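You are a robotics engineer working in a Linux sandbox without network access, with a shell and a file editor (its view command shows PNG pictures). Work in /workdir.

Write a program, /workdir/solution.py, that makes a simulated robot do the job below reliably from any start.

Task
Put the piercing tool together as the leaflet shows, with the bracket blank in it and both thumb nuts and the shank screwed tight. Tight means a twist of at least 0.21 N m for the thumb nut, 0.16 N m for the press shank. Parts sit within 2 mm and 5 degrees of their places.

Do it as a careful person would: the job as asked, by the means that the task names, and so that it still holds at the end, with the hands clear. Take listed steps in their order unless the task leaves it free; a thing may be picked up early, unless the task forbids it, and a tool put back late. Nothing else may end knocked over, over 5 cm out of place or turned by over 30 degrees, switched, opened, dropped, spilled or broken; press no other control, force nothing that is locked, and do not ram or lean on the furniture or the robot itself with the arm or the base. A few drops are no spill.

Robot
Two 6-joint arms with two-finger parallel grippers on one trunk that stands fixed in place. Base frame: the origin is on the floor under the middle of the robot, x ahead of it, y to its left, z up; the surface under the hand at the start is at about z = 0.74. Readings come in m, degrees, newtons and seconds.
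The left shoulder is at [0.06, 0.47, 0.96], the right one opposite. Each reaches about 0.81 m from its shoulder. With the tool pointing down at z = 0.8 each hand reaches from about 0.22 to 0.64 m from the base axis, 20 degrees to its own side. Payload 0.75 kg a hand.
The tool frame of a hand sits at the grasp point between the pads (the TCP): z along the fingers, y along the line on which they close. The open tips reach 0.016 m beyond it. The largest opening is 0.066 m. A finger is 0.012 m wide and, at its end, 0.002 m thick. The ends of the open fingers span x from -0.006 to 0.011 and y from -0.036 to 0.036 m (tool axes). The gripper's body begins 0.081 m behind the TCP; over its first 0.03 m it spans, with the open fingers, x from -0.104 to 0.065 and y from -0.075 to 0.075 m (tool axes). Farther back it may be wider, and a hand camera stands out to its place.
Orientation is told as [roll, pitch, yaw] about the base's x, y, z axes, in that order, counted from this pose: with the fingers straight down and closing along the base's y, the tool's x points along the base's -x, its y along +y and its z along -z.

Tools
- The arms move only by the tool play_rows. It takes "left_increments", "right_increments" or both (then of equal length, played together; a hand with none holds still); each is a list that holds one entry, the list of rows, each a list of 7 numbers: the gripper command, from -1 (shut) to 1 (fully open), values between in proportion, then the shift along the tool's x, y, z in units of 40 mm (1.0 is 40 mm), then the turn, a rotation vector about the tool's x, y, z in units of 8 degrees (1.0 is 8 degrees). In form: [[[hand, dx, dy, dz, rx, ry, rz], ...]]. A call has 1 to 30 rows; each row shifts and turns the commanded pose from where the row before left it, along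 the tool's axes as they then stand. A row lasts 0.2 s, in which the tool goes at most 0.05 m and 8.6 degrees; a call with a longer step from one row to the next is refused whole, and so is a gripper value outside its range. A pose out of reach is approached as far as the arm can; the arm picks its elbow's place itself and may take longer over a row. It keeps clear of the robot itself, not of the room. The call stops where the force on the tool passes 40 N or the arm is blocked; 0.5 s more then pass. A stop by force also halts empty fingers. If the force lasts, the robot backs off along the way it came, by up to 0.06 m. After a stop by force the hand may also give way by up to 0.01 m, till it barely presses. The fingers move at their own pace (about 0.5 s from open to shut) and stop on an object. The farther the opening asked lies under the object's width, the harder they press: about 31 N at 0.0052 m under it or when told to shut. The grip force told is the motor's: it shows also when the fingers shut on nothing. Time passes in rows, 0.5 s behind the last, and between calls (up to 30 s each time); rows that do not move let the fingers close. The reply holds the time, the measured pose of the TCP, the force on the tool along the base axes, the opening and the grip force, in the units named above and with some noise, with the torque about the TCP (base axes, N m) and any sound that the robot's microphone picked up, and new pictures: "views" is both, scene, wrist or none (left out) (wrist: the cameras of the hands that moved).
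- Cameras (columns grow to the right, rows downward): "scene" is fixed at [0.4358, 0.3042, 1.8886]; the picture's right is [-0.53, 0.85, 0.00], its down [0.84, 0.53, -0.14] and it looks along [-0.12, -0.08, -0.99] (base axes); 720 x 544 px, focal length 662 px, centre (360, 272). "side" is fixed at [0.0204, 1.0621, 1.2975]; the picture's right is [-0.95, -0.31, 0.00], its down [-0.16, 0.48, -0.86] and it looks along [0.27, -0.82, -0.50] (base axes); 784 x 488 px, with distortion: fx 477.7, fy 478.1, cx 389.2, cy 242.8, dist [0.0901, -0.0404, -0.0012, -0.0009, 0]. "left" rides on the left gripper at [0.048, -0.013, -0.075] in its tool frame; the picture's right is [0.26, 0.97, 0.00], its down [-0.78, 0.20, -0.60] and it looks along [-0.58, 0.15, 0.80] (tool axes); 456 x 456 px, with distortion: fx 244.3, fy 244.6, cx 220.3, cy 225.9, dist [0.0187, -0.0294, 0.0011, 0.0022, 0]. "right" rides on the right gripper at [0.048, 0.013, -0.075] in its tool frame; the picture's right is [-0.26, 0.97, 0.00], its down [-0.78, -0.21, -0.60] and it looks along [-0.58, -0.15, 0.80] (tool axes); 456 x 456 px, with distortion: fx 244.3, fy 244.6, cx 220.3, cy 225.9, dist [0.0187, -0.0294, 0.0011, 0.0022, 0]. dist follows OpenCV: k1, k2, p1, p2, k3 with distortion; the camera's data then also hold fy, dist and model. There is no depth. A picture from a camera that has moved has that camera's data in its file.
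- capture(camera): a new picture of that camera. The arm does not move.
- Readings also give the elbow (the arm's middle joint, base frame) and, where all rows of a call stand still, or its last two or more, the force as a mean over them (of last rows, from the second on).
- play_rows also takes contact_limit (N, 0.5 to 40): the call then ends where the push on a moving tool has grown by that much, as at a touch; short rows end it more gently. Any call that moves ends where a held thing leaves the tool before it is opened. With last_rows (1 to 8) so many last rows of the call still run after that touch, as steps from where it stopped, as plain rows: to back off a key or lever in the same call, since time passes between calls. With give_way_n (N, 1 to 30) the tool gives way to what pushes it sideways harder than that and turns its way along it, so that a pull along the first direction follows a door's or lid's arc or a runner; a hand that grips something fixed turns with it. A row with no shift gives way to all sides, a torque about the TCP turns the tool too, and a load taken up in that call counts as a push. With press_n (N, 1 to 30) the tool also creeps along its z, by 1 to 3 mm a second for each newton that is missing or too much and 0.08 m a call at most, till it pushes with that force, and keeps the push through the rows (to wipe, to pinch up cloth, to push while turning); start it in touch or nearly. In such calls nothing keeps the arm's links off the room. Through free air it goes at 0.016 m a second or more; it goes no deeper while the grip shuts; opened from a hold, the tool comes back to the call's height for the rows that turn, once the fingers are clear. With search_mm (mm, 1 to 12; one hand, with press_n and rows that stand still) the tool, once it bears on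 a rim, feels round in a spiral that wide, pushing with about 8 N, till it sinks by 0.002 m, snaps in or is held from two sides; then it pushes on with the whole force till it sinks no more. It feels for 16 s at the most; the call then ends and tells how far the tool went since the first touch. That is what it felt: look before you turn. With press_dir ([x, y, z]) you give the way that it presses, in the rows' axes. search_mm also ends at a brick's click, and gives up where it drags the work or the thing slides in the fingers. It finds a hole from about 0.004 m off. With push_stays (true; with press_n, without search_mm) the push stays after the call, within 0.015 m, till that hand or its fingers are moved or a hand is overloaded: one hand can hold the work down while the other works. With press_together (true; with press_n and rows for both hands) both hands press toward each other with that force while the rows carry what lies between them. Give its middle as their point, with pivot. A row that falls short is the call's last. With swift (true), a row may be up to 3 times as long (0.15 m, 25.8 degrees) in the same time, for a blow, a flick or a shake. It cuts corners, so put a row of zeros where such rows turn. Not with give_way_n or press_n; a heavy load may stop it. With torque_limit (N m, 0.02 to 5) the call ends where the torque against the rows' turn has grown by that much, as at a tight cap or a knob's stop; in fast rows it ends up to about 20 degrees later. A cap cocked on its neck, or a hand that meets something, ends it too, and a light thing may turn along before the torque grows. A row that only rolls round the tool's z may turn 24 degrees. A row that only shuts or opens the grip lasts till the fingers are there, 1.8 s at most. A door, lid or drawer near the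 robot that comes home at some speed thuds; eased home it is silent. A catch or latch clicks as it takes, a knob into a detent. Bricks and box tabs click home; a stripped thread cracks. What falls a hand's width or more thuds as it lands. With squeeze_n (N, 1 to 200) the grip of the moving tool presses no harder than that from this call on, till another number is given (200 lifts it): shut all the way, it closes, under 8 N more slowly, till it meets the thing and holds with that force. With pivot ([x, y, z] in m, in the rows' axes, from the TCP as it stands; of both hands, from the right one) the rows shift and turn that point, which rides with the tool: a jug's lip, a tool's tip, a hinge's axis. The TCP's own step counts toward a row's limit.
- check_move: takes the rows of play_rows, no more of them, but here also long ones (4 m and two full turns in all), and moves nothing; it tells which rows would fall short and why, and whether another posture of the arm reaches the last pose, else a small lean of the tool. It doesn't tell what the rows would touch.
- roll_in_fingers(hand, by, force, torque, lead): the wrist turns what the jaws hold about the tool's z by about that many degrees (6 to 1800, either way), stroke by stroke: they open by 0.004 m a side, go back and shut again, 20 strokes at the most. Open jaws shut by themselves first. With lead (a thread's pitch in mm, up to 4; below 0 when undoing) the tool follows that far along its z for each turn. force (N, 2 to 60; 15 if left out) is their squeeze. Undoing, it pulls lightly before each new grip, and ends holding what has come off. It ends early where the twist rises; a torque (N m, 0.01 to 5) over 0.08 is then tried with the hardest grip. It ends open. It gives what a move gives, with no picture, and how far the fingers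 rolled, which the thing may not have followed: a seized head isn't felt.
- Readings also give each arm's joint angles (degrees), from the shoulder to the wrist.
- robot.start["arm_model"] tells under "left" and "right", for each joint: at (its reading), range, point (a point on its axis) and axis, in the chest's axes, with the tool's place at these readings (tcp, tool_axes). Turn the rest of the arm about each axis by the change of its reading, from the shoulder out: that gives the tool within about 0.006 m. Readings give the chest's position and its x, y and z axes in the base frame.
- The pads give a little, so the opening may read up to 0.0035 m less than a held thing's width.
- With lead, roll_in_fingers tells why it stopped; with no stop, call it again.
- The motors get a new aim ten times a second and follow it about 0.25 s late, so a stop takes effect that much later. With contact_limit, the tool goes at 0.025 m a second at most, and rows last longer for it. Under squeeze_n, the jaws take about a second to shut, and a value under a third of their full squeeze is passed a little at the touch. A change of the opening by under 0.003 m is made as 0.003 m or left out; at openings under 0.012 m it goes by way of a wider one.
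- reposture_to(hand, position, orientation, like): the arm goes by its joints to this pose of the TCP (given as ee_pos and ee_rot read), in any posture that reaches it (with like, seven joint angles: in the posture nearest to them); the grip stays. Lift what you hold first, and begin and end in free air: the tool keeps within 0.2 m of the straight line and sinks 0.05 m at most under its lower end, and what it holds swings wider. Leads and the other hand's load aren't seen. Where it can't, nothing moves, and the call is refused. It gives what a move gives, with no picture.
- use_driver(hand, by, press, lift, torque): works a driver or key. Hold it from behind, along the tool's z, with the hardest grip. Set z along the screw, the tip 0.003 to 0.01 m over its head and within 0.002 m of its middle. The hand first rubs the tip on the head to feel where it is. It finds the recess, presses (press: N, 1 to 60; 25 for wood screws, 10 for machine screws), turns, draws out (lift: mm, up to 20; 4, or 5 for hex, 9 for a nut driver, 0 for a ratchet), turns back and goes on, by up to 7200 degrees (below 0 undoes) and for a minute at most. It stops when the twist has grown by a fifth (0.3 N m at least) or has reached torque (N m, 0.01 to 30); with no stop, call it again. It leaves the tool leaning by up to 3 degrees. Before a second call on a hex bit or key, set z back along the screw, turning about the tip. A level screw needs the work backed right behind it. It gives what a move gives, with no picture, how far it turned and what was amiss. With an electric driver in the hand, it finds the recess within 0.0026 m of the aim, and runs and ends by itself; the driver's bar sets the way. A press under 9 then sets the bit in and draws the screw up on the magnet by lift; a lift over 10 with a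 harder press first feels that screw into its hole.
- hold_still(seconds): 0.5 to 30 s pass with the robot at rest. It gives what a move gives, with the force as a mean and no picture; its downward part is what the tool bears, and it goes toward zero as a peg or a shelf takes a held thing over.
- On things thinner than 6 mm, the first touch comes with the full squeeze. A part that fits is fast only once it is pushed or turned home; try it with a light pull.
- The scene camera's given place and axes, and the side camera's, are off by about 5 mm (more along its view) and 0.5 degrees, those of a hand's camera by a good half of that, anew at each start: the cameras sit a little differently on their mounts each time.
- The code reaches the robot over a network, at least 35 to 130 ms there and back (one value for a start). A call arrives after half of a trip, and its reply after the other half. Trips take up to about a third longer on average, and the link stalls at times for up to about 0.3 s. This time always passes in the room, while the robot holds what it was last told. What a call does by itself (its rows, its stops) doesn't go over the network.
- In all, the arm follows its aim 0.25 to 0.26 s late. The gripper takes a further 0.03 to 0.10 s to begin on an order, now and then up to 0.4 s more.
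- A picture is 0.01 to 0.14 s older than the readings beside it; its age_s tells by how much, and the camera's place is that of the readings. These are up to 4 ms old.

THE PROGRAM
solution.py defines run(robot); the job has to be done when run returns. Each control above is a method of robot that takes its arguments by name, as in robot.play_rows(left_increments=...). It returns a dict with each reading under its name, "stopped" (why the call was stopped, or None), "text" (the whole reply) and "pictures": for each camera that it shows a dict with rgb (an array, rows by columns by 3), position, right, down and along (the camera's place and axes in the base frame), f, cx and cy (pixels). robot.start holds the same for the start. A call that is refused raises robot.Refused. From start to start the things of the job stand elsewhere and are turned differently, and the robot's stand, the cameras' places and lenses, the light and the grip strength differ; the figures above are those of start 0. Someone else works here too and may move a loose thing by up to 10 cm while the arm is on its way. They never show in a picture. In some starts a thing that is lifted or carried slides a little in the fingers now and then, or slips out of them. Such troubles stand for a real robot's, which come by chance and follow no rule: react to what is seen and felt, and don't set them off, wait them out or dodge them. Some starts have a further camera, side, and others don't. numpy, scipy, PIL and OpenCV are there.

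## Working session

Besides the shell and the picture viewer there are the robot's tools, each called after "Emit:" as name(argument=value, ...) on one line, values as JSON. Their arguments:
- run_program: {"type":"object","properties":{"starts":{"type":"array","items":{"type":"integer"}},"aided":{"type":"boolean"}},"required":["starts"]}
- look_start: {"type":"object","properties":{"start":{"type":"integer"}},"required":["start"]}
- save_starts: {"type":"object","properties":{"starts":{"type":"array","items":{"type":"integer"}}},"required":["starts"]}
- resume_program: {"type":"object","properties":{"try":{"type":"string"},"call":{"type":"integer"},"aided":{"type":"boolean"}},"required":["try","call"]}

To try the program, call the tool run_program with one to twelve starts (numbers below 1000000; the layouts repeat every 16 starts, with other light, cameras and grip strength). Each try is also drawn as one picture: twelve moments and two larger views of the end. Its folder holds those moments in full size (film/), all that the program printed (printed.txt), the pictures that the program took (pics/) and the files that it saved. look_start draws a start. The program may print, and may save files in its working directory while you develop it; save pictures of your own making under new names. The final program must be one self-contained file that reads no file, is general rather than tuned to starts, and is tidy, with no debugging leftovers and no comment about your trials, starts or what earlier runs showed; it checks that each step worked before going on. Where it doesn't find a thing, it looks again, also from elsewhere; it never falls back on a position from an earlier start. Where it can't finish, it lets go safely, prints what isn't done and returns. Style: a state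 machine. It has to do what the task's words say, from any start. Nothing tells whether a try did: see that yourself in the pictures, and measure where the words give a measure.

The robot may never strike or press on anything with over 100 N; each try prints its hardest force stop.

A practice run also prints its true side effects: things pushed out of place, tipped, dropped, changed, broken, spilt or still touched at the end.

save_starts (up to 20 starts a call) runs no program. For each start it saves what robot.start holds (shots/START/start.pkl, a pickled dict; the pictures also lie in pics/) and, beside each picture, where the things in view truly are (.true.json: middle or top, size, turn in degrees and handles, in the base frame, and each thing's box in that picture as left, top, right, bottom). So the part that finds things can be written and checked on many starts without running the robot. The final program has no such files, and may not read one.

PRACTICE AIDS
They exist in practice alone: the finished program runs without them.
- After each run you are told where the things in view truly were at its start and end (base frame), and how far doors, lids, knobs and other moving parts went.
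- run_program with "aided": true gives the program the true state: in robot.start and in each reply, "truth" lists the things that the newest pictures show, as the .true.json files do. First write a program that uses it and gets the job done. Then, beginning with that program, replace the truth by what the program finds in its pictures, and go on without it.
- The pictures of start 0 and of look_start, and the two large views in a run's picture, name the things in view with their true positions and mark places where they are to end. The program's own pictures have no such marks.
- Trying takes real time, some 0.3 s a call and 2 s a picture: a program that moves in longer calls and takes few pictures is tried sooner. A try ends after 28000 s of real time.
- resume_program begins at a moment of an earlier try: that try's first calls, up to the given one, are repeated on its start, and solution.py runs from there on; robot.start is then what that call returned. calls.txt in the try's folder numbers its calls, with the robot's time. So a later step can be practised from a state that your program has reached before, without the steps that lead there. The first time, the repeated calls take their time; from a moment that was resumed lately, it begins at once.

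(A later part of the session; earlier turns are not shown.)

View /workdir/v/a.png

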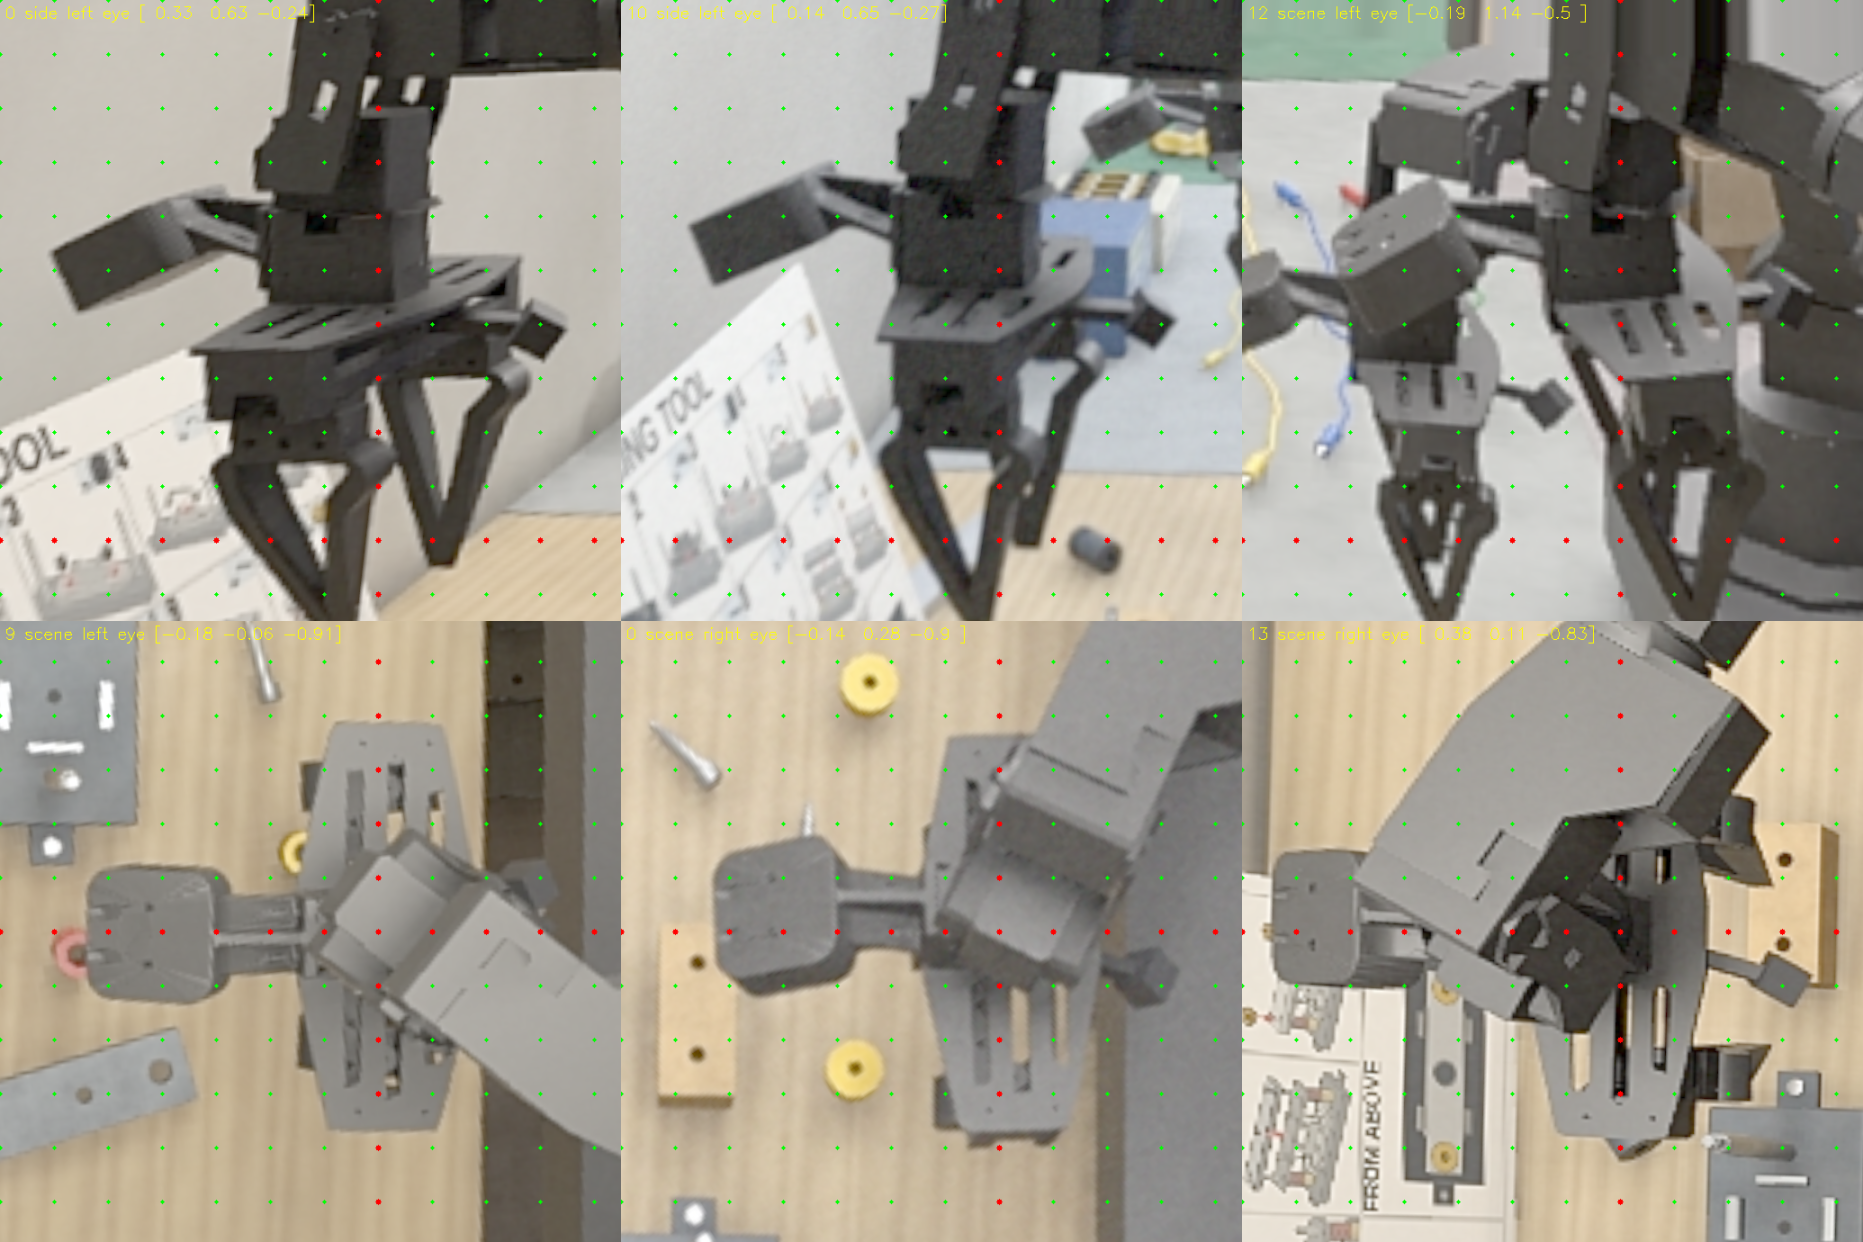

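```bash
cd /workdir; ls; wc -l src/*.py; cat build.py; cat src/s10_geometry.py src/s20_shape.py
```

```text
__pycache__
base.pkl
blank.pkl
block.pkl
build.py
cal.py
cal_base.py
cal_finger.py
cal_more.py
cal_parts.py
core.py
crop.py
die.pkl
exp_survey.py
fr_an.py
kfit.py
kin.py
mont.py
nut.pkl
pics
pp.pkl
punch.pkl
runs
shank.pkl
shots
show.py
solution.py
src
start0
t_col.py
t_find.py
t_grip.py
tp.pkl
v
xlib.py
  101 src/s10_geometry.py
  115 src/s20_shape.py
  101 src/s25_parts.py
   48 src/s27_kinds.py
   78 src/s30_picture.py
   88 src/s35_fit.py
   73 src/s40_kinematics.py
   17 src/s42_body.py
   98 src/s45_arm.py
  175 src/s50_table.py
  894 total
import glob,sys
def build(out,pat='/workdir/src/s*.py',extra=''):
    s=''.join(open(f).read() for f in sorted(glob.glob(pat)))
    open(out,'w').write(s.rstrip()+'\n'+extra)
if __name__=='__main__': build('/workdir/core.py')
import functools

import cv2
import numpy as np
from scipy import ndimage
from scipy.spatial import ConvexHull
from scipy.spatial.transform import Rotation

MM = 0.001
DEG = np.pi / 180
TABLE = 0.74
UP = np.array([0.0, 0.0, 1.0])


# ------------------------------------------------------------------ poses

def rot_x(a):
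    c, s = np.cos(a), np.sin(a)
    return np.array([[1, 0, 0], [0, c, -s], [0, s, c]])


def rot_y(a):
    c, s = np.cos(a), np.sin(a)
    return np.array([[c, 0, s], [0, 1, 0], [-s, 0, c]])


def rot_z(a):
    c, s = np.cos(a), np.sin(a)
    return np.array([[c, -s, 0], [s, c, 0], [0, 0, 1]])


def rot_exp(v):
    return cv2.Rodrigues(np.asarray(v, float))[0]


def rot_log(R):
    v = 0.5 * np.array([R[2, 1] - R[1, 2], R[0, 2] - R[2, 0], R[1, 0] - R[0, 1]])
    sine, cosine = np.sqrt(v @ v), 0.5 * (np.trace(R) - 1)
    if cosine < -0.9:
        return Rotation.from_matrix(R).as_rotvec()
    return v if sine < 1e-9 else v * (np.arctan2(sine, cosine) / sine)


def pose(R=None, p=(0, 0, 0)):
    T = np.eye(4)
    if R is not None:
        T[:3, :3] = R
    T[:3, 3] = p
    return T


def inverse(T):
    return pose(T[:3, :3].T, -T[:3, :3].T @ T[:3, 3])


def carry(T, points):
    return np.asarray(points, float) @ T[:3, :3].T + T[:3, 3]


def nudged(T, step):
    """T shifted by step[:3] and turned about its own origin by step[3:], both in the outer frame."""
    return pose(rot_exp(step[3:]) @ T[:3, :3], T[:3, 3] + step[:3])


def shifted(T, shift):
    return pose(T[:3, :3], T[:3, 3] + shift)


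def raised(T, height):
    return shifted(T, height * UP)


def between(A, B):
    """The step with nudged(A, step) == B."""
    return np.concatenate([B[:3, 3] - A[:3, 3], rot_log(B[:3, :3] @ A[:3, :3].T)])


def lever(arm):
    """Turns a step about one point into the same motion as a step about the point arm away from it."""
    L = np.eye(6)
    L[:3, 3:] = np.cross(arm, np.eye(3))
    return L


def axes_change(R):
    return np.kron(np.eye(2), R)


def spread_of(shift, turn):
    """The covariance of a step from its standard deviations in mm and degrees."""
    return np.diag(np.concatenate([np.ones(3) * shift * MM, np.ones(3) * turn * DEG]) ** 2)


def length(v):
    return float(np.linalg.norm(v))


def wrapped(a, period=2 * np.pi):
    return (a + period / 2) % period - period / 2


# ------------------------------------------------------------------ shapes

def rectangle(x0, x1, y0, y1, z):
    return np.array([[x0, y0, z], [x1, y0, z], [x1, y1, z], [x0, y1, z]], float)


def ring(x, y, z, radius, count):
    a = np.arange(count) * 2 * np.pi / count
    return np.stack([x + radius * np.cos(a), y + radius * np.sin(a), np.full(count, float(z))], 1)


class Shape:
    """The edges that a thing shows and the convex solids that it fills; built in mm, kept in m."""

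    def __init__(self, spacing=2.0, shading=1.0):
        self.spacing = spacing
        self.shading = shading  # how much brightness counts beside colour in finding the edges
        self.points = np.zeros((0, 3))
        self.tangents = np.zeros((0, 3))
        self.cones = []
        self.solids = []

    def _add_edge(self, points, tangents):
        self.points = np.vstack([self.points, points * MM])
        self.tangents = np.vstack([self.tangents, tangents])

    def _shares(self, span):
        count = int(span / self.spacing + 0.137) + 1
        return (np.arange(count)[:, None] + 0.5) / count

    def line(self, a, b):
        a, b = np.array(a, float), np.array(b, float)
        shares = self._shares(length(b - a))
        self._add_edge(a + shares * (b - a), np.tile((b - a) / length(b - a), (len(shares), 1)))
        return self

    def loop(self, corners):
        for a, b in zip(corners, np.roll(corners, -1, 0)):
            self.line(a, b)
        return self

    def circle(self, x, y, z, radius):
        unit = ring(0, 0, 0, 1, max(12, len(self._shares(2 * np.pi * radius))))
        self._add_edge([x, y, z] + radius * unit, np.cross(UP, unit))
        return self

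    def solid(self, corners):
        corners = np.asarray(corners, float) * MM
        planes = ConvexHull(corners).equations
        first = np.unique(planes.round(7), axis=0, return_index=True)[1]
        self.solids.append((corners, planes[first]))
        return self

    def prism(self, bottom, top):
        for a, b in zip(bottom, top):
            self.line(a, b)
        return self.loop(bottom).loop(top).solid(np.vstack([bottom, top]))

    def box(self, x0, x1, y0, y1, z0, z1):
        return self.prism(rectangle(x0, x1, y0, y1, z0), rectangle(x0, x1, y0, y1, z1))

    def cone(self, z0, r0, z1, r1, x=0.0, y=0.0, rims=(True, True)):
        for z, r, shown in ((z0, r0, rims[0]), (z1, r1, rims[1])):
            if shown:
                self.circle(x, y, z, r)
        shares = self._shares(z1 - z0)
        self.cones.append((np.array([x, y, z0, r0, z1, r1]) * MM, shares))
        return self.solid(np.vstack([ring(x, y, z0, r0, 16), ring(x, y, z1, r1, 16)]))

    def edges(self, eye):
        """Points and tangents of all edges, with the outlines of round parts as seen from eye."""
        points, tangents = [self.points], [self.tangents]
        for (x, y, z0, r0, z1, r1), shares in self.cones:
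            dx, dy = eye[0] - x, eye[1] - y
            cosine = (r0 + (r1 - r0) * (eye[2] - z0) / (z1 - z0)) / max(np.hypot(dx, dy), 1e-9)
            if abs(cosine) >= 1:
                continue
            for side in (1, -1):
                a = np.arctan2(dy, dx) + side * np.arccos(cosine)
                low = np.array([x + r0 * np.cos(a), y + r0 * np.sin(a), z0])
                high = np.array([x + r1 * np.cos(a), y + r1 * np.sin(a), z1])
                points.append(low + shares * (high - low))
                tangents.append(np.tile((high - low) / length(high - low), (len(shares), 1)))
        return np.vstack(points), np.vstack(tangents)

    def hides(self, points, eye, grown=0.0):
        """Which of the points lie behind or in one of the solids as seen from eye."""
        hidden = np.zeros(len(points), bool)
        spans = np.linalg.norm(points - eye, axis=1)
        rays = (points - eye) / spans[:, None]
        for corners, planes in self.solids:
            middle = corners.mean(0)
            size = np.linalg.norm(corners - middle, axis=1).max() + 2 * grown
            near = ~hidden & (length(middle - eye) ** 2 - (rays @ (middle - eye)) ** 2 < size ** 2)
            if near.any():
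                rate = rays[near] @ planes[:, :3].T
                meet = (grown - planes[:, :3] @ eye - planes[:, 3]) / np.where(np.abs(rate) < 1e-12, 1e-12, rate)
                enter = np.where(rate <= -1e-12, meet, 0).max(1)
                leave = np.minimum(np.where(rate > -1e-12, meet, np.inf).min(1), spans[near])
                hidden[near] = leave - np.maximum(enter, 0) > 0.3 * MM
        return hidden

    def corners(self):
        return np.vstack([corners for corners, _ in self.solids])

    def middle(self):
        return (self.corners.min(0) + self.corners.max(0)) / 2

    def radius(self):
        return np.linalg.norm(self.corners - self.middle, axis=1).max()
```

```bash
cd /workdir; cat src/s25_parts.py src/s27_kinds.py src/s30_picture.py
```

```text
# ------------------------------------------------------------------ the things of the job (mm)

POST_X, PUNCH_X = 84.0, 41.2


def base_shape():
    shape = Shape(3).box(-109.4, 109.4, -44.5, 44.5, 1, 18)
    for end in (1, -1):
        x = end * POST_X
        shape.cone(18, 5.9, 97.5, 5.9, x, rims=(False, False)).cone(97.5, 5.9, 100.7, 3.95, x, rims=(False, False))
        shape.cone(100.7, 3.95, 113.2, 3.95, x, rims=(False, False)).cone(113.2, 3.95, 115.2, 2.95, x, rims=(False, True))
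        shape.circle(end * PUNCH_X, 0, 18, 3.8)
        shape.box(end * 109.4, end * 131.7, -11.8, 11.8, 1, 6.1).cone(6.1, 4.3, 8.9, 4.3, end * 122, rims=(False, True))
        shape.prism(rectangle(end * 64.9, end * 70, -14, 14, 18), rectangle(end * 66.6, end * 70, -14, 14, 24.5))
        for side in (1, -1):
            shape.prism(rectangle(end * 34, end * 58, side * 23.0, side * 30.1, 18),
                        rectangle(end * 34, end * 58, side * 24.8, side * 30.1, 24.5))
    return shape


def die_plate_shape():
    shape = Shape(2).box(-63.8, 63.8, -21.7, 21.7, 0, 10).box(-31.2, 31.2, -9, 9, 10, 28.1)
    shape.prism(rectangle(-31.2, 31.2, -9, 9, 28.1), rectangle(-29.3, 29.3, -9, 9, 32))
    for end in (1, -1):
        shape.circle(end * PUNCH_X, 0, 10, 8.65)
        for side in (1, -1):
            shape.prism(rectangle(end * 16.9, end * 27.9, side * 6.4, side * 9, 32),
                        rectangle(end * 16.9, end * 27.9, side * 7.9, side * 9, 37))
    return shape


def blank_shape():
    def sheet(corners, thickness):
        shape.solid(np.vstack([corners, np.array(corners) - thickness]))

    shape = Shape(1.5)
    strip, tab = rectangle(-32.7, 32.7, -5.76, 5.76, 20), rectangle(3.8, 11.8, 5.76, 10.6, 20)
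    sheet(strip, [0, 0, 0.8])
    sheet(tab, [0, 0, 0.8])
    sheet([(x, 10.6, z) for x in (3.8, 11.8) for z in (11, 20)], [0, 0.8, 0])
    shape.loop(strip).line(tab[2], tab[3])
    for x in (3.8, 11.8):
        shape.line((x, 5.76, 20), (x, 10.6, 20)).line((x, 10.6, 20), (x, 10.6, 11))
    for end in (1, -1):
        sheet([(end * 32.9, y, z) for y in (-5.76, 5.76) for z in (0, 20)], [end * 0.8, 0, 0])
        sheet(rectangle(end * 33, end * 44, -7.5, 7.5, 0.8), [0, 0, 0.8])
        sheet(rectangle(end * 42.5, end * 52, -16, 16, 0.8), [0, 0, 0.8])
        for side in (1, -1):
            ear = np.array([(52.7, 8), (52.7, 14.45), (50.7, 16.45), (44, 16.45), (42, 14.45), (42, 9)]) * [end, side]
            for a, b in zip(ear, ear[1:]):
                shape.line((*a, 0.8), (*b, 0.8))
            shape.line((end * 32.7, side * 5.76, 20), (end * 33.1, side * 5.76, 0.8))
            shape.line((end * 35, side * 7.7, 0.8), (end * 40, side * 7.7, 0.8))
            shape.circle(end * 47.45, side * 11.5, 0.8, 1.83)
    return shape


def plate_shape(height, holes):
    shape = Shape(3).box(-100, 100, -20, 20, 0, height)
    for x, radius in holes:
        shape.circle(x, 0, height, radius).circle(-x, 0, height, radius)
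    return shape


def tube_shape(height, radius, bore):
    return Shape(1.2).cone(0, radius, height, radius).circle(0, 0, height, bore)


def punch_shape():
    shape = Shape(1, shading=0.4).cone(0, 2.3, 5, 2.3, rims=(True, False)).cone(5, 2.3, 8.5, 4, rims=(False, False))
    shape.cone(8.5, 4, 38, 4, rims=(False, False)).cone(38, 7, 47, 7, rims=(True, False))
    return shape.cone(47, 7, 48, 6, rims=(False, True))


def shank_shape():
    shape = Shape(1.5).cone(0, 13, 26, 13).cone(26, 10.1, 34, 10.1, rims=(False, False))
    return shape.cone(34, 13, 42.4, 13, rims=(True, False)).cone(42.4, 13, 44, 11.4, rims=(False, True))


def leaflet_shape():
    board = np.array([(-210, -72, 1), (210, -72, 1), (210, 45, 287), (-210, 45, 287)], float)
    return Shape(8).loop(board).solid(np.vstack([board, board + [0, 4, 0]])).solid(
        [(x, y, z) for x in (-200, 200) for y, z in ((-66, 0), (72, 0), (10, 190))])


def finger_shape(opening):
    """Both fingers in the tool's frame."""
    shape = Shape(2)
    for side in (1, -1):
        y = opening / MM / 2
        tip = rectangle(-1.9, 8.4, side * y, side * (y + 0.1), 16.5)
        knuckle = rectangle(-20, 18, side * (y + 4.9), side * (y + 25.3), -35)
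        for a, b in zip(tip, knuckle):
            shape.line(a, b)
        shape.line(tip[0], tip[1]).solid(np.vstack([tip, knuckle]))
        for x in (-10, 8.6):
            shape.line((1.9, side * (y + 1.7), -1.4), (x, side * (y + 4.9), -35))
        shape.solid(np.vstack([knuckle, rectangle(-26, 18, side * (y + 4), side * (y + 30), -70)]))
    return shape


class Rest:
    """A way of resting on the table: the thing's pose there, and the turn after which it looks the same."""

    def __init__(self, period, R=None, shift=(0, 0, 0)):
        self.period = period * DEG
        self.pose = pose(R, np.array(shift) * MM)

    def at(self, x, y, yaw):
        return pose(rot_z(yaw), (x, y, TABLE)) @ self.pose


def lying(height, radius, period=360):
    return Rest(period, rot_y(90 * DEG), (-height / 2, 0, radius))


class Grip:
    """How a part is held, in its own frame: across y at the middle, the fingers nowhere below lowest."""

    def __init__(self, width, middle, lowest, x=0.0):
        self.width, self.lowest = width * MM, lowest * MM
        self.middle = np.array([x, 0.0, middle]) * MM


class Kind:
    def __init__(self, name, shape, colour, rests, grip=None):
        self.name, self.shape, self.colour, self.rests, self.grip = name, shape, colour, rests, grip
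        self.period = rests[0].period
        self.round = self.period == 0


LEAFLET = Kind("leaflet", leaflet_shape(), "steel", [Rest(360)])
BASE = Kind("base", base_shape(), "steel", [Rest(180)])
BLOCK = Kind("wooden block", Shape(2).box(-45, 45, -20, 20, 0, 28).circle(24, 0, 28, 4.25).circle(-24, 0, 28, 4.25),
             "orange", [Rest(180)])
DIE_PLATE = Kind("die plate", die_plate_shape(), "steel", [Rest(180)], Grip(43.4, 6, 1.5))
BUSH = Kind("die bush", tube_shape(14, 8, 2.5), "steel", [Rest(0), lying(14, 8, 180)], Grip(16, 10, 6))
BLANK = Kind("bracket blank", blank_shape(), "steel", [Rest(360)], Grip(11.5, 19.6, 15.5, x=-5))
SPACER = Kind("brass spacer", tube_shape(20, 11, 6.5), "brass", [Rest(0), lying(20, 11, 180)], Grip(22, 14, 8))
SPRING = Kind("die spring", tube_shape(38, 11.5, 6.5), "red", [Rest(0), lying(38, 11.5, 180)], Grip(23, 29, 20))
PUNCH_PLATE = Kind("punch plate", plate_shape(10, [(POST_X, 6.5), (PUNCH_X, 4.45)]), "steel", [Rest(180)], Grip(40, 6, 1.5))
PUNCH = Kind("piercing punch", punch_shape(), "steel", [Rest(0), Rest(360, rot_y(83 * DEG), (-24, 0, 2.3))], Grip(14, 43, 35))
TOP_PLATE = Kind("top plate", plate_shape(15, [(POST_X, 6.2)]).cone(15, 3.9, 25.3, 3.9, rims=(False, True)), "steel",
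                 [Rest(180)], Grip(40, 8, 2))
NUT = Kind("thumb nut", tube_shape(15, 14.7, 4.1), "brass", [Rest(0)], Grip(29, 9, 3))
SHANK = Kind("press shank", shank_shape(), "steel", [Rest(0), lying(44, 13)], Grip(26, 20, 8))
KINDS = [LEAFLET, BASE, BLOCK, DIE_PLATE, BUSH, BLANK, SPACER, SPRING, PUNCH_PLATE, PUNCH, TOP_PLATE, NUT, SHANK]


# ------------------------------------------------------------------ pictures

class Picture:
    """One picture with its lens; points are given in the camera's own frame."""

    def __init__(self, data):
        self.rgb = np.asarray(data["rgb"], np.float32)
        self.height, self.width = self.rgb.shape[:2]
        self.focal = np.array([data["f"], data.get("fy", data["f"])], float)
        self.centre = np.array([data["cx"], data["cy"]], float) - 0.5
        self.dist = np.array(data.get("dist", np.zeros(5)), float)
        self.told_pose = pose(Rotation.from_matrix(
            np.array([data["right"], data["down"], data["along"]], float).T).as_matrix(), data["position"])
        red, green, blue = self.rgb.transpose(2, 0, 1)
        self.tones = np.dstack([cv2.GaussianBlur(0.4 * (red + green + blue), (0, 0), 0.6),
                                cv2.GaussianBlur(1.2 * (red - blue), (0, 0), 0.9),
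                                cv2.GaussianBlur(0.6 * (2 * green - red - blue), (0, 0), 0.9)])
        self._ridges = {}

    def project(self, points):
        flat = points[..., :2] / np.maximum(points[..., 2:], 1e-3)
        flat = np.clip(flat, -1.6, 1.6)
        x, y = flat[..., 0], flat[..., 1]
        k1, k2, p1, p2, k3 = self.dist
        rr = x * x + y * y
        near = np.minimum(rr, 2.0)
        k = 1 + near * (k1 + near * (k2 + near * k3))
        bent = np.stack([x * k + 2 * p1 * x * y + p2 * (rr + 2 * x * x),
                         y * k + p1 * (rr + 2 * y * y) + 2 * p2 * x * y], -1)
        return bent * self.focal + self.centre

    def covers(self, pixels, border=2):
        u, v = pixels[..., 0], pixels[..., 1]
        return (u > border) & (v > border) & (u < self.width - 1 - border) & (v < self.height - 1 - border)

    @staticmethod
    def sample(image, pixels):
        """The image's values at a 2-D array of pixels."""
        return cv2.remap(image, pixels.astype(np.float32), None, cv2.INTER_LINEAR, borderMode=cv2.BORDER_REPLICATE)

    def ridges(self, shading):
        """For eight directions of the normal: how surely an edge passes each pixel or close by."""
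        if shading not in self._ridges:
            tones = self.tones * np.array([shading, 1, 1], np.float32)
            gx, gy = cv2.Sobel(tones, -1, 1, 0) / 8, cv2.Sobel(tones, -1, 0, 1) / 8
            xx, xy, yy = (gx * gx).sum(2), (gx * gy).sum(2), (gy * gy).sum(2)
            slope, angle = np.sqrt(xx + yy), 0.5 * np.arctan2(2 * xy, xx - yy)
            pixels = np.dstack(np.meshgrid(np.arange(self.width), np.arange(self.height)))
            across = np.dstack([np.cos(angle), np.sin(angle)])
            crest = (slope >= self.sample(slope, pixels + across)) & (slope >= self.sample(slope, pixels - across))
            ridge, maps = crest * sureness(slope), []
            for k in range(8):
                thin = (ridge * np.cos(angle - k * np.pi / 8) ** 8).astype(np.float32)
                near = cv2.dilate(thin, None)
                maps.append(np.maximum(thin, np.maximum(0.75 * near, 0.3 * cv2.dilate(near, None))))
            self._ridges[shading] = np.array(maps)
        return self._ridges[shading]

    def nearest_edges(self, pixels, normals, reach, shading):
        """For each pixel the offset along its normal to the likeliest edge, and how sure that edge is."""
        offsets = np.arange(-reach - 1, reach + 1.01, 0.5)
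        line = pixels[:, None] + offsets[:, None] * normals[:, None]
        along = normals[:, None, ::-1] * [-1, 1]
        profile = sum(self.sample(self.tones, line + k * along) for k in (-1, 0, 1)) * [shading / 3, 1 / 3, 1 / 3]
        slope, offsets = np.linalg.norm(profile[:, 2:] - profile[:, :-2], axis=2), offsets[1:-1]
        crest = (slope[:, 1:-1] > slope[:, :-2]) & (slope[:, 1:-1] >= slope[:, 2:])
        merit = crest * np.sqrt(slope[:, 1:-1]) * np.exp(-(offsets[1:-1] / reach) ** 2)
        best, rows = merit.argmax(1) + 1, np.arange(len(pixels))
        before, peak, after = slope[rows, best - 1], slope[rows, best], slope[rows, best + 1]
        between_samples = np.clip(0.25 * (before - after) / np.minimum(before - 2 * peak + after, -1e-6), -0.25, 0.25)
        return offsets[best] + between_samples, (merit.max(1) > 0) * sureness(peak)


def sureness(slope):
    """From 0 for a slope that grain or wood could make to 1 for a clear edge."""
    return np.clip((slope - 2.0) / 6.0, 0, 1)
```

```bash
cd /workdir; cat src/s35_fit.py src/s40_kinematics.py src/s42_body.py src/s45_arm.py
```

```text
# ------------------------------------------------------------------ fitting a shape's edges to a picture

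class Outline:
    """The edges that a shape at the pose T (camera's frame) should show, with their motion in the picture."""

    def __init__(self, picture, shape, T, hidden):
        self.picture, self.shape = picture, shape
        eye = inverse(T)[:3, 3]
        points, tangents = shape.edges(eye)
        seen = carry(T, points)
        keep = np.nonzero((seen[:, 2] > 15 * MM) & picture.covers(picture.project(seen), 4))[0]
        keep = keep[~shape.hides(points[keep], eye)]
        keep = keep[~hidden(seen[keep])]
        self.points, self.tangents = points[keep], tangents[keep]
        self.move_to(T)

    def move_to(self, T):
        self.pose = T
        seen = carry(T, self.points)
        self.pixels = self.picture.project(seen)
        slopes = np.stack([self.picture.project(seen + 1e-5 * axis) - self.pixels for axis in np.eye(3)], 2) / 1e-5
        run = np.einsum("nij,nj->ni", slopes, self.tangents @ T[:3, :3].T) * self.shape.spacing * MM
        self.spans = np.linalg.norm(run, axis=1) + 1e-9
        self.normals = run[:, ::-1] * [-1, 1] / self.spans[:, None]
        self.motion = np.concatenate([slopes, np.cross((seen - T[:3, 3])[:, None], slopes)], 2)
        self.across = np.einsum("ni,nij->nj", self.normals, self.motion)

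    def likely_steps(self, root, count):
        """The best distinct steps of a grid over the spread root @ root.T, in its standard deviations."""
        picks = np.searchsorted(np.cumsum(self.spans), (np.arange(110) + 0.5) / 110 * self.spans.sum())
        _, sizes, ways = np.linalg.svd(self.across[picks] @ root / np.sqrt(len(picks)), full_matrices=False)
        stride = 0.9
        while np.prod(2 * np.floor(3.2 * sizes / stride) + 1) > 40000:
            stride *= 1.1
        reach = np.floor(3.2 * sizes / stride)
        grid = np.stack(np.meshgrid(*[np.arange(-n, n + 1) for n in reach]), -1).reshape(-1, 6)
        steps = grid * stride / np.maximum(sizes, 1e-9)
        inside = (steps ** 2).sum(1) < 3.6 ** 2
        grid, steps = grid[inside], steps[inside] @ ways
        shifts = (steps.astype(np.float32) @ (self.motion[picks] @ root).reshape(-1, 6).T.astype(np.float32))
        spots = (shifts + (self.pixels[picks].ravel() + 0.5).astype(np.float32)).astype(np.int32)
        turn = np.round(np.arctan2(self.normals[picks, 1], self.normals[picks, 0]) / (np.pi / 8)).astype(int) % 8
        merit = self.picture.ridges(self.shape.shading)[
            turn, spots[:, 1::2].clip(0, self.picture.height - 1), spots[:, ::2].clip(0, self.picture.width - 1)].mean(1)
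        merit -= 0.005 * (steps ** 2).sum(1)
        best = []
        while len(best) < count and merit.max() > max(0.05, 0.75 * (best[0][0] if best else 0)):
            k = merit.argmax()
            best.append((merit[k], steps[k]))
            merit[((grid - grid[k]) ** 2).sum(1) * stride ** 2 < 4] = -1
        return [step for _, step in best]

    def settle(self, expected, root, reaches):
        """Moves the pose onto the picture's edges; sets share, the part of the outline that was found."""
        for reach in reaches:
            offsets, sure = self.picture.nearest_edges(self.pixels, self.normals, reach, self.shape.shading)
            weights = sure * np.minimum(self.spans / 4, 1) / 0.35 ** 2 / (1 + (offsets / (0.4 * reach)) ** 2) ** 2
            self.information = self.across.T @ (self.across * weights[:, None])
            self.pull = self.across.T @ (weights * offsets) + self.information @ between(expected, self.pose)
            self.deviation = np.linalg.solve(np.eye(6) + root.T @ self.information @ root, root.T @ self.pull)
            self.found = sure * np.exp(-0.5 * (offsets / 0.8) ** 2)
            self.move_to(nudged(expected, root @ self.deviation))
        self.share = float(self.found @ self.spans / self.spans.sum())
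        self.merit = self.share - 0.004 * self.deviation @ self.deviation


def fit_outline(picture, shape, expected, spread, hidden):
    """The outline that fits best near the expected pose, or None where too little of it is in view."""
    values, vectors = np.linalg.eigh(spread)
    root = vectors * np.sqrt(np.maximum(values, 0))
    first, best = Outline(picture, shape, expected, hidden), None
    if first.spans.sum() < 20:
        return None
    for step in first.likely_steps(root, 4) or [np.zeros(6)]:
        outline = Outline(picture, shape, nudged(expected, root @ step), hidden)
        if outline.spans.sum() >= 20:
            outline.settle(expected, root, (3, 2, 2, 1.5))
            if best is None or outline.merit > best.merit:
                best = outline
    if best is None:
        return None
    last = Outline(picture, shape, best.pose, hidden)
    if last.spans.sum() < 20:
        return None
    last.settle(expected, root, (2, 1.5, 1.5))
    return last


# ------------------------------------------------------------------ kinematics

SIDES = ("left", "right")
SHOULDER = {"left": np.array([0.06, 0.47, 0.96]), "right": np.array([0.06, -0.47, 0.96])}
UPPER_ARM, FOREARM, HAND = np.array([0.06, 0.0, 0.3]), 0.3, 0.1997
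ELBOW_STRAIGHT = np.arctan2(UPPER_ARM[0], UPPER_ARM[2])
TOOL_DOWN = np.diag([-1.0, 1.0, -1.0])
LOWEST_JOINTS = np.array([-120, -70, 20, -130, 15, -168]) * DEG
HIGHEST_JOINTS = np.array([120, 68.5, 160, 130, 122, 168]) * DEG


def chain(side, q):
    """The tool's pose at the joints q, with a point on each joint's axis and the axes."""
    waist = rot_z(q[0])
    upper = waist @ rot_y(q[1])
    fore = upper @ rot_y(q[2])
    rolled = fore @ rot_z(q[3])
    R = rolled @ rot_y(q[4]) @ rot_z(q[5])
    shoulder = SHOULDER[side]
    elbow = shoulder + upper @ UPPER_ARM
    wrist = elbow + FOREARM * fore[:, 2]
    return (pose(R, wrist + HAND * R[:, 2]), np.array([shoulder, shoulder, elbow, wrist, wrist, wrist]),
            np.array([UP, waist[:, 1], waist[:, 1], fore[:, 2], rolled[:, 1], R[:, 2]]))


def tool_at(side, q):
    return chain(side, q)[0]


def jacobian(side, q):
    T, points, axes = chain(side, q)
    return np.vstack([np.cross(axes, T[:3, 3] - points).T, axes.T])


def joints_for(side, T):
    """The joints for tool poses (..., 4, 4); beyond reach the elbow comes out straight."""
    R = T[..., :3, :3]
    wrist = T[..., :3, 3] - HAND * R[..., 2] - SHOULDER[side]
    upper = length(UPPER_ARM)
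    bend = np.arccos(np.clip(((wrist ** 2).sum(-1) - upper ** 2 - FOREARM ** 2) / (2 * upper * FOREARM), -1, 1))
    waist = np.arctan2(wrist[..., 1], wrist[..., 0])
    shoulder = (np.arctan2(np.hypot(wrist[..., 0], wrist[..., 1]), wrist[..., 2]) - ELBOW_STRAIGHT
                - np.arctan2(FOREARM * np.sin(bend), upper + FOREARM * np.cos(bend)))
    elbow = bend + ELBOW_STRAIGHT
    cw, sw, cp, sp = np.cos(waist), np.sin(waist), np.cos(shoulder + elbow), np.sin(shoulder + elbow)
    fore = np.stack([np.stack([cw * cp, sw * cp, -sp], -1), np.stack([-sw, cw, 0 * cw], -1),
                     np.stack([cw * sp, sw * sp, cp], -1)], -2)
    M = fore @ R
    return np.stack([waist, shoulder, elbow, np.arctan2(M[..., 1, 2], M[..., 0, 2]),
                     np.arccos(np.clip(M[..., 2, 2], -1, 1)), np.arctan2(M[..., 2, 1], -M[..., 2, 0])], -1)


def strain(q):
    """What a posture costs: little in the middle of the joints' ranges, infinity beyond them."""
    room = np.minimum(q - LOWEST_JOINTS, HIGHEST_JOINTS - q)
    comfort = np.array([10, 8, 20, 70, 25, 25]) * DEG
    return np.where(room.min(-1) < 0, np.inf, (np.clip(1 - room / comfort, 0, 1) ** 2).sum(-1))


def gravity_load(side, q):
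    """The torques (N m) that the arm's own weight puts on its joints."""
    T, points, axes = chain(side, q)
    shoulder, elbow, wrist = points[1:4]
    masses = ((0.79, shoulder + 0.75 * (elbow - shoulder), 2), (0.32, elbow + 0.35 * (wrist - elbow), 3),
              (0.41, elbow + 0.84 * (wrist - elbow), 4), (0.12, wrist + 0.047 * T[:3, 2], 5),
              (0.6, wrist + 0.095 * T[:3, 2] - 0.015 * T[:3, 0], 6))
    load = np.zeros(6)
    for mass, centre, carried_by in masses:
        arms = centre - points[:carried_by]
        load[:carried_by] += 9.81 * mass * (axes[:carried_by, 1] * arms[:, 0] - axes[:carried_by, 0] * arms[:, 1])
    return load


# ------------------------------------------------------------------ the robot's own body (mm)

TRUNK = Shape(50).box(-330, 168, -640, 640, 775, 835)
HAND_BODY = Shape(50).box(-104, 65, -75, 75, -111, -81).box(-130, 45, -45, 45, -215, -111)


def arm_shape(side, q):
    """Rough solids round the links of an arm, in the base frame."""
    T, points, _ = chain(side, q)
    shape, cube = Shape(), 45 * (np.indices((2, 2, 2)).reshape(3, -1).T * 2 - 1)
    for a, b in ((points[0] - 0.1 * UP, points[0]), points[1:3], points[2:4]):
        shape.solid(np.vstack([a / MM + cube, b / MM + cube]))
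    for corners, _ in HAND_BODY.solids + finger_shape(WIDEST).solids:
        shape.solid(carry(T, corners) / MM)
    return shape


# ------------------------------------------------------------------ driving an arm

WIDEST = 66 * MM
ROW_SHIFT, ROW_TURN, ROWS_PER_CALL = 40 * MM, 8 * DEG, 30
PLAY = np.array([0.32, 0.55, 0.38, 0.13, 0.10, 0.20]) * DEG
UNMOVED = np.array([0.05, 0.05, 0.06, 0.15, 0.15, 0.15]) * DEG


class Arm:
    """Moves one arm, in the terms of its own readings, and makes up for the play of its joints.

    A joint follows its aim only once that leads it by the joint's play; lead keeps count of that.
    """

    def __init__(self, robot, side):
        self.robot, self.side = robot, side
        self.grip = 1.0
        self.lead = np.zeros(6)
        self.note(robot.start)

    def note(self, reply):
        side = self.side
        mirror = -1 if side == "left" else 1
        q = np.radians(reply[side + "_joint angles"])[[0, 1, 3, 4, 5, 6]] * [mirror, 1, 1, mirror, 1, mirror]
        told = pose(Rotation.from_euler("xyz", reply[side + "_ee_rot"], degrees=True).as_matrix() @ TOOL_DOWN,
                    reply[side + "_ee_pos"])
        weights = np.array([8, 8, 8, 1, 1, 1])
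        J = jacobian(side, q) * weights[:, None]
        self.joints = q + np.linalg.solve(J.T @ J + np.eye(6), J.T @ (weights * between(tool_at(side, q), told)))
        self.opening = reply[side + "_opening"]
        self.force = np.array(reply[side + "_contact_force"], float)
        self.reply = reply

    def _aims_along(self, path):
        """The joints to aim at so that the arm passes along path."""
        aims, lead, reached = [], self.lead.copy(), self.joints.copy()
        for q in path:
            moves = np.abs(q - reached) > 0.8 * UNMOVED
            lead = np.where(moves, np.sign(q - reached) * PLAY, lead)
            reached = np.where(moves, q, reached)
            aims.append(reached + lead)
        return aims

    def _rows_to(self, aims):
        rows, last = [], self.joints + self.lead
        for aim in aims:
            step = between(tool_at(self.side, last), tool_at(self.side, aim))
            count = int(max(length(step[:3]) / (1.2 * ROW_SHIFT), length(step[3:]) / (1.05 * ROW_TURN))) + 1
            for k in range(count):
                A, B = (tool_at(self.side, last + (aim - last) * share / count) for share in (k, k + 1))
                step = between(A, B)
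                row = [self.grip, *(step[:3] @ A[:3, :3] / ROW_SHIFT), *(step[3:] @ A[:3, :3] / ROW_TURN)]
                rows.append(([float(v) for v in row], last + (aim - last) * (k + 1) / count))
            last = aim
        return rows

    def _timed(self, path, pace):
        """One point of path for each row: at most pace apart, and closer at both ends."""
        path = np.vstack([self.joints, path])
        poses = [tool_at(self.side, q) for q in path]
        steps = np.array([between(A, B) for A, B in zip(poses, poses[1:])])
        spans = np.max([np.linalg.norm(steps[:, :3], axis=1), np.linalg.norm(steps[:, 3:], axis=1) * pace / (7.5 * DEG),
                        np.abs(np.diff(path, axis=0)).max(1) * pace / (9 * DEG)], 0)
        along = np.concatenate([[0], np.cumsum(spans + 1e-9)])
        for count in range(1, 400):
            sizes = np.minimum(np.minimum(np.arange(count) + 1, count - np.arange(count)) * 12 * MM, pace)
            if sizes.sum() >= along[-1]:
                break
        marks = np.cumsum(sizes) * along[-1] / sizes.sum()
        return np.stack([np.interp(marks, along, joint) for joint in path.T], 1)

    def play(self, rows, **options):
        self.note(self.robot.play_rows(**{self.side + "_increments": [rows]}, **options))
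        return self.reply["stopped"]

    def follow(self, path, pace=36 * MM, **options):
        """Passes along the joints of path; returns why it was stopped, or None."""
        rows = self._rows_to(self._aims_along(self._timed(path, pace)))
        for first in range(0, len(rows), ROWS_PER_CALL):
            batch = rows[first:first + ROWS_PER_CALL]
            before, aim = self.joints, batch[-1][1]
            stopped = self.play([row for row, _ in batch], **options)
            earlier = batch[max(0, len(batch) - 2)][1] if len(batch) > 1 else before + self.lead
            moved = (np.abs(self.joints - before) > UNMOVED) & (np.abs(aim - earlier) > UNMOVED / 2)
            self.lead = np.where(moved, np.sign(aim - earlier) * PLAY, np.clip(aim - self.joints, -PLAY, PLAY))
            if stopped or length(between(tool_at(self.side, aim), tool_at(self.side, self.joints))[:3]) > 35 * MM:
                return stopped or "fell short"
        return None

    def set_opening(self, opening, **options):
        self.grip = float(np.clip(2 * opening / WIDEST - 1, -1, 1))
        self.play([[self.grip] + [0.0] * 6], **options)

    def capture(self):
        self.play([[self.grip] + [0.0] * 6], views="wrist")
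        return Picture(self.reply["pictures"][self.side])
```

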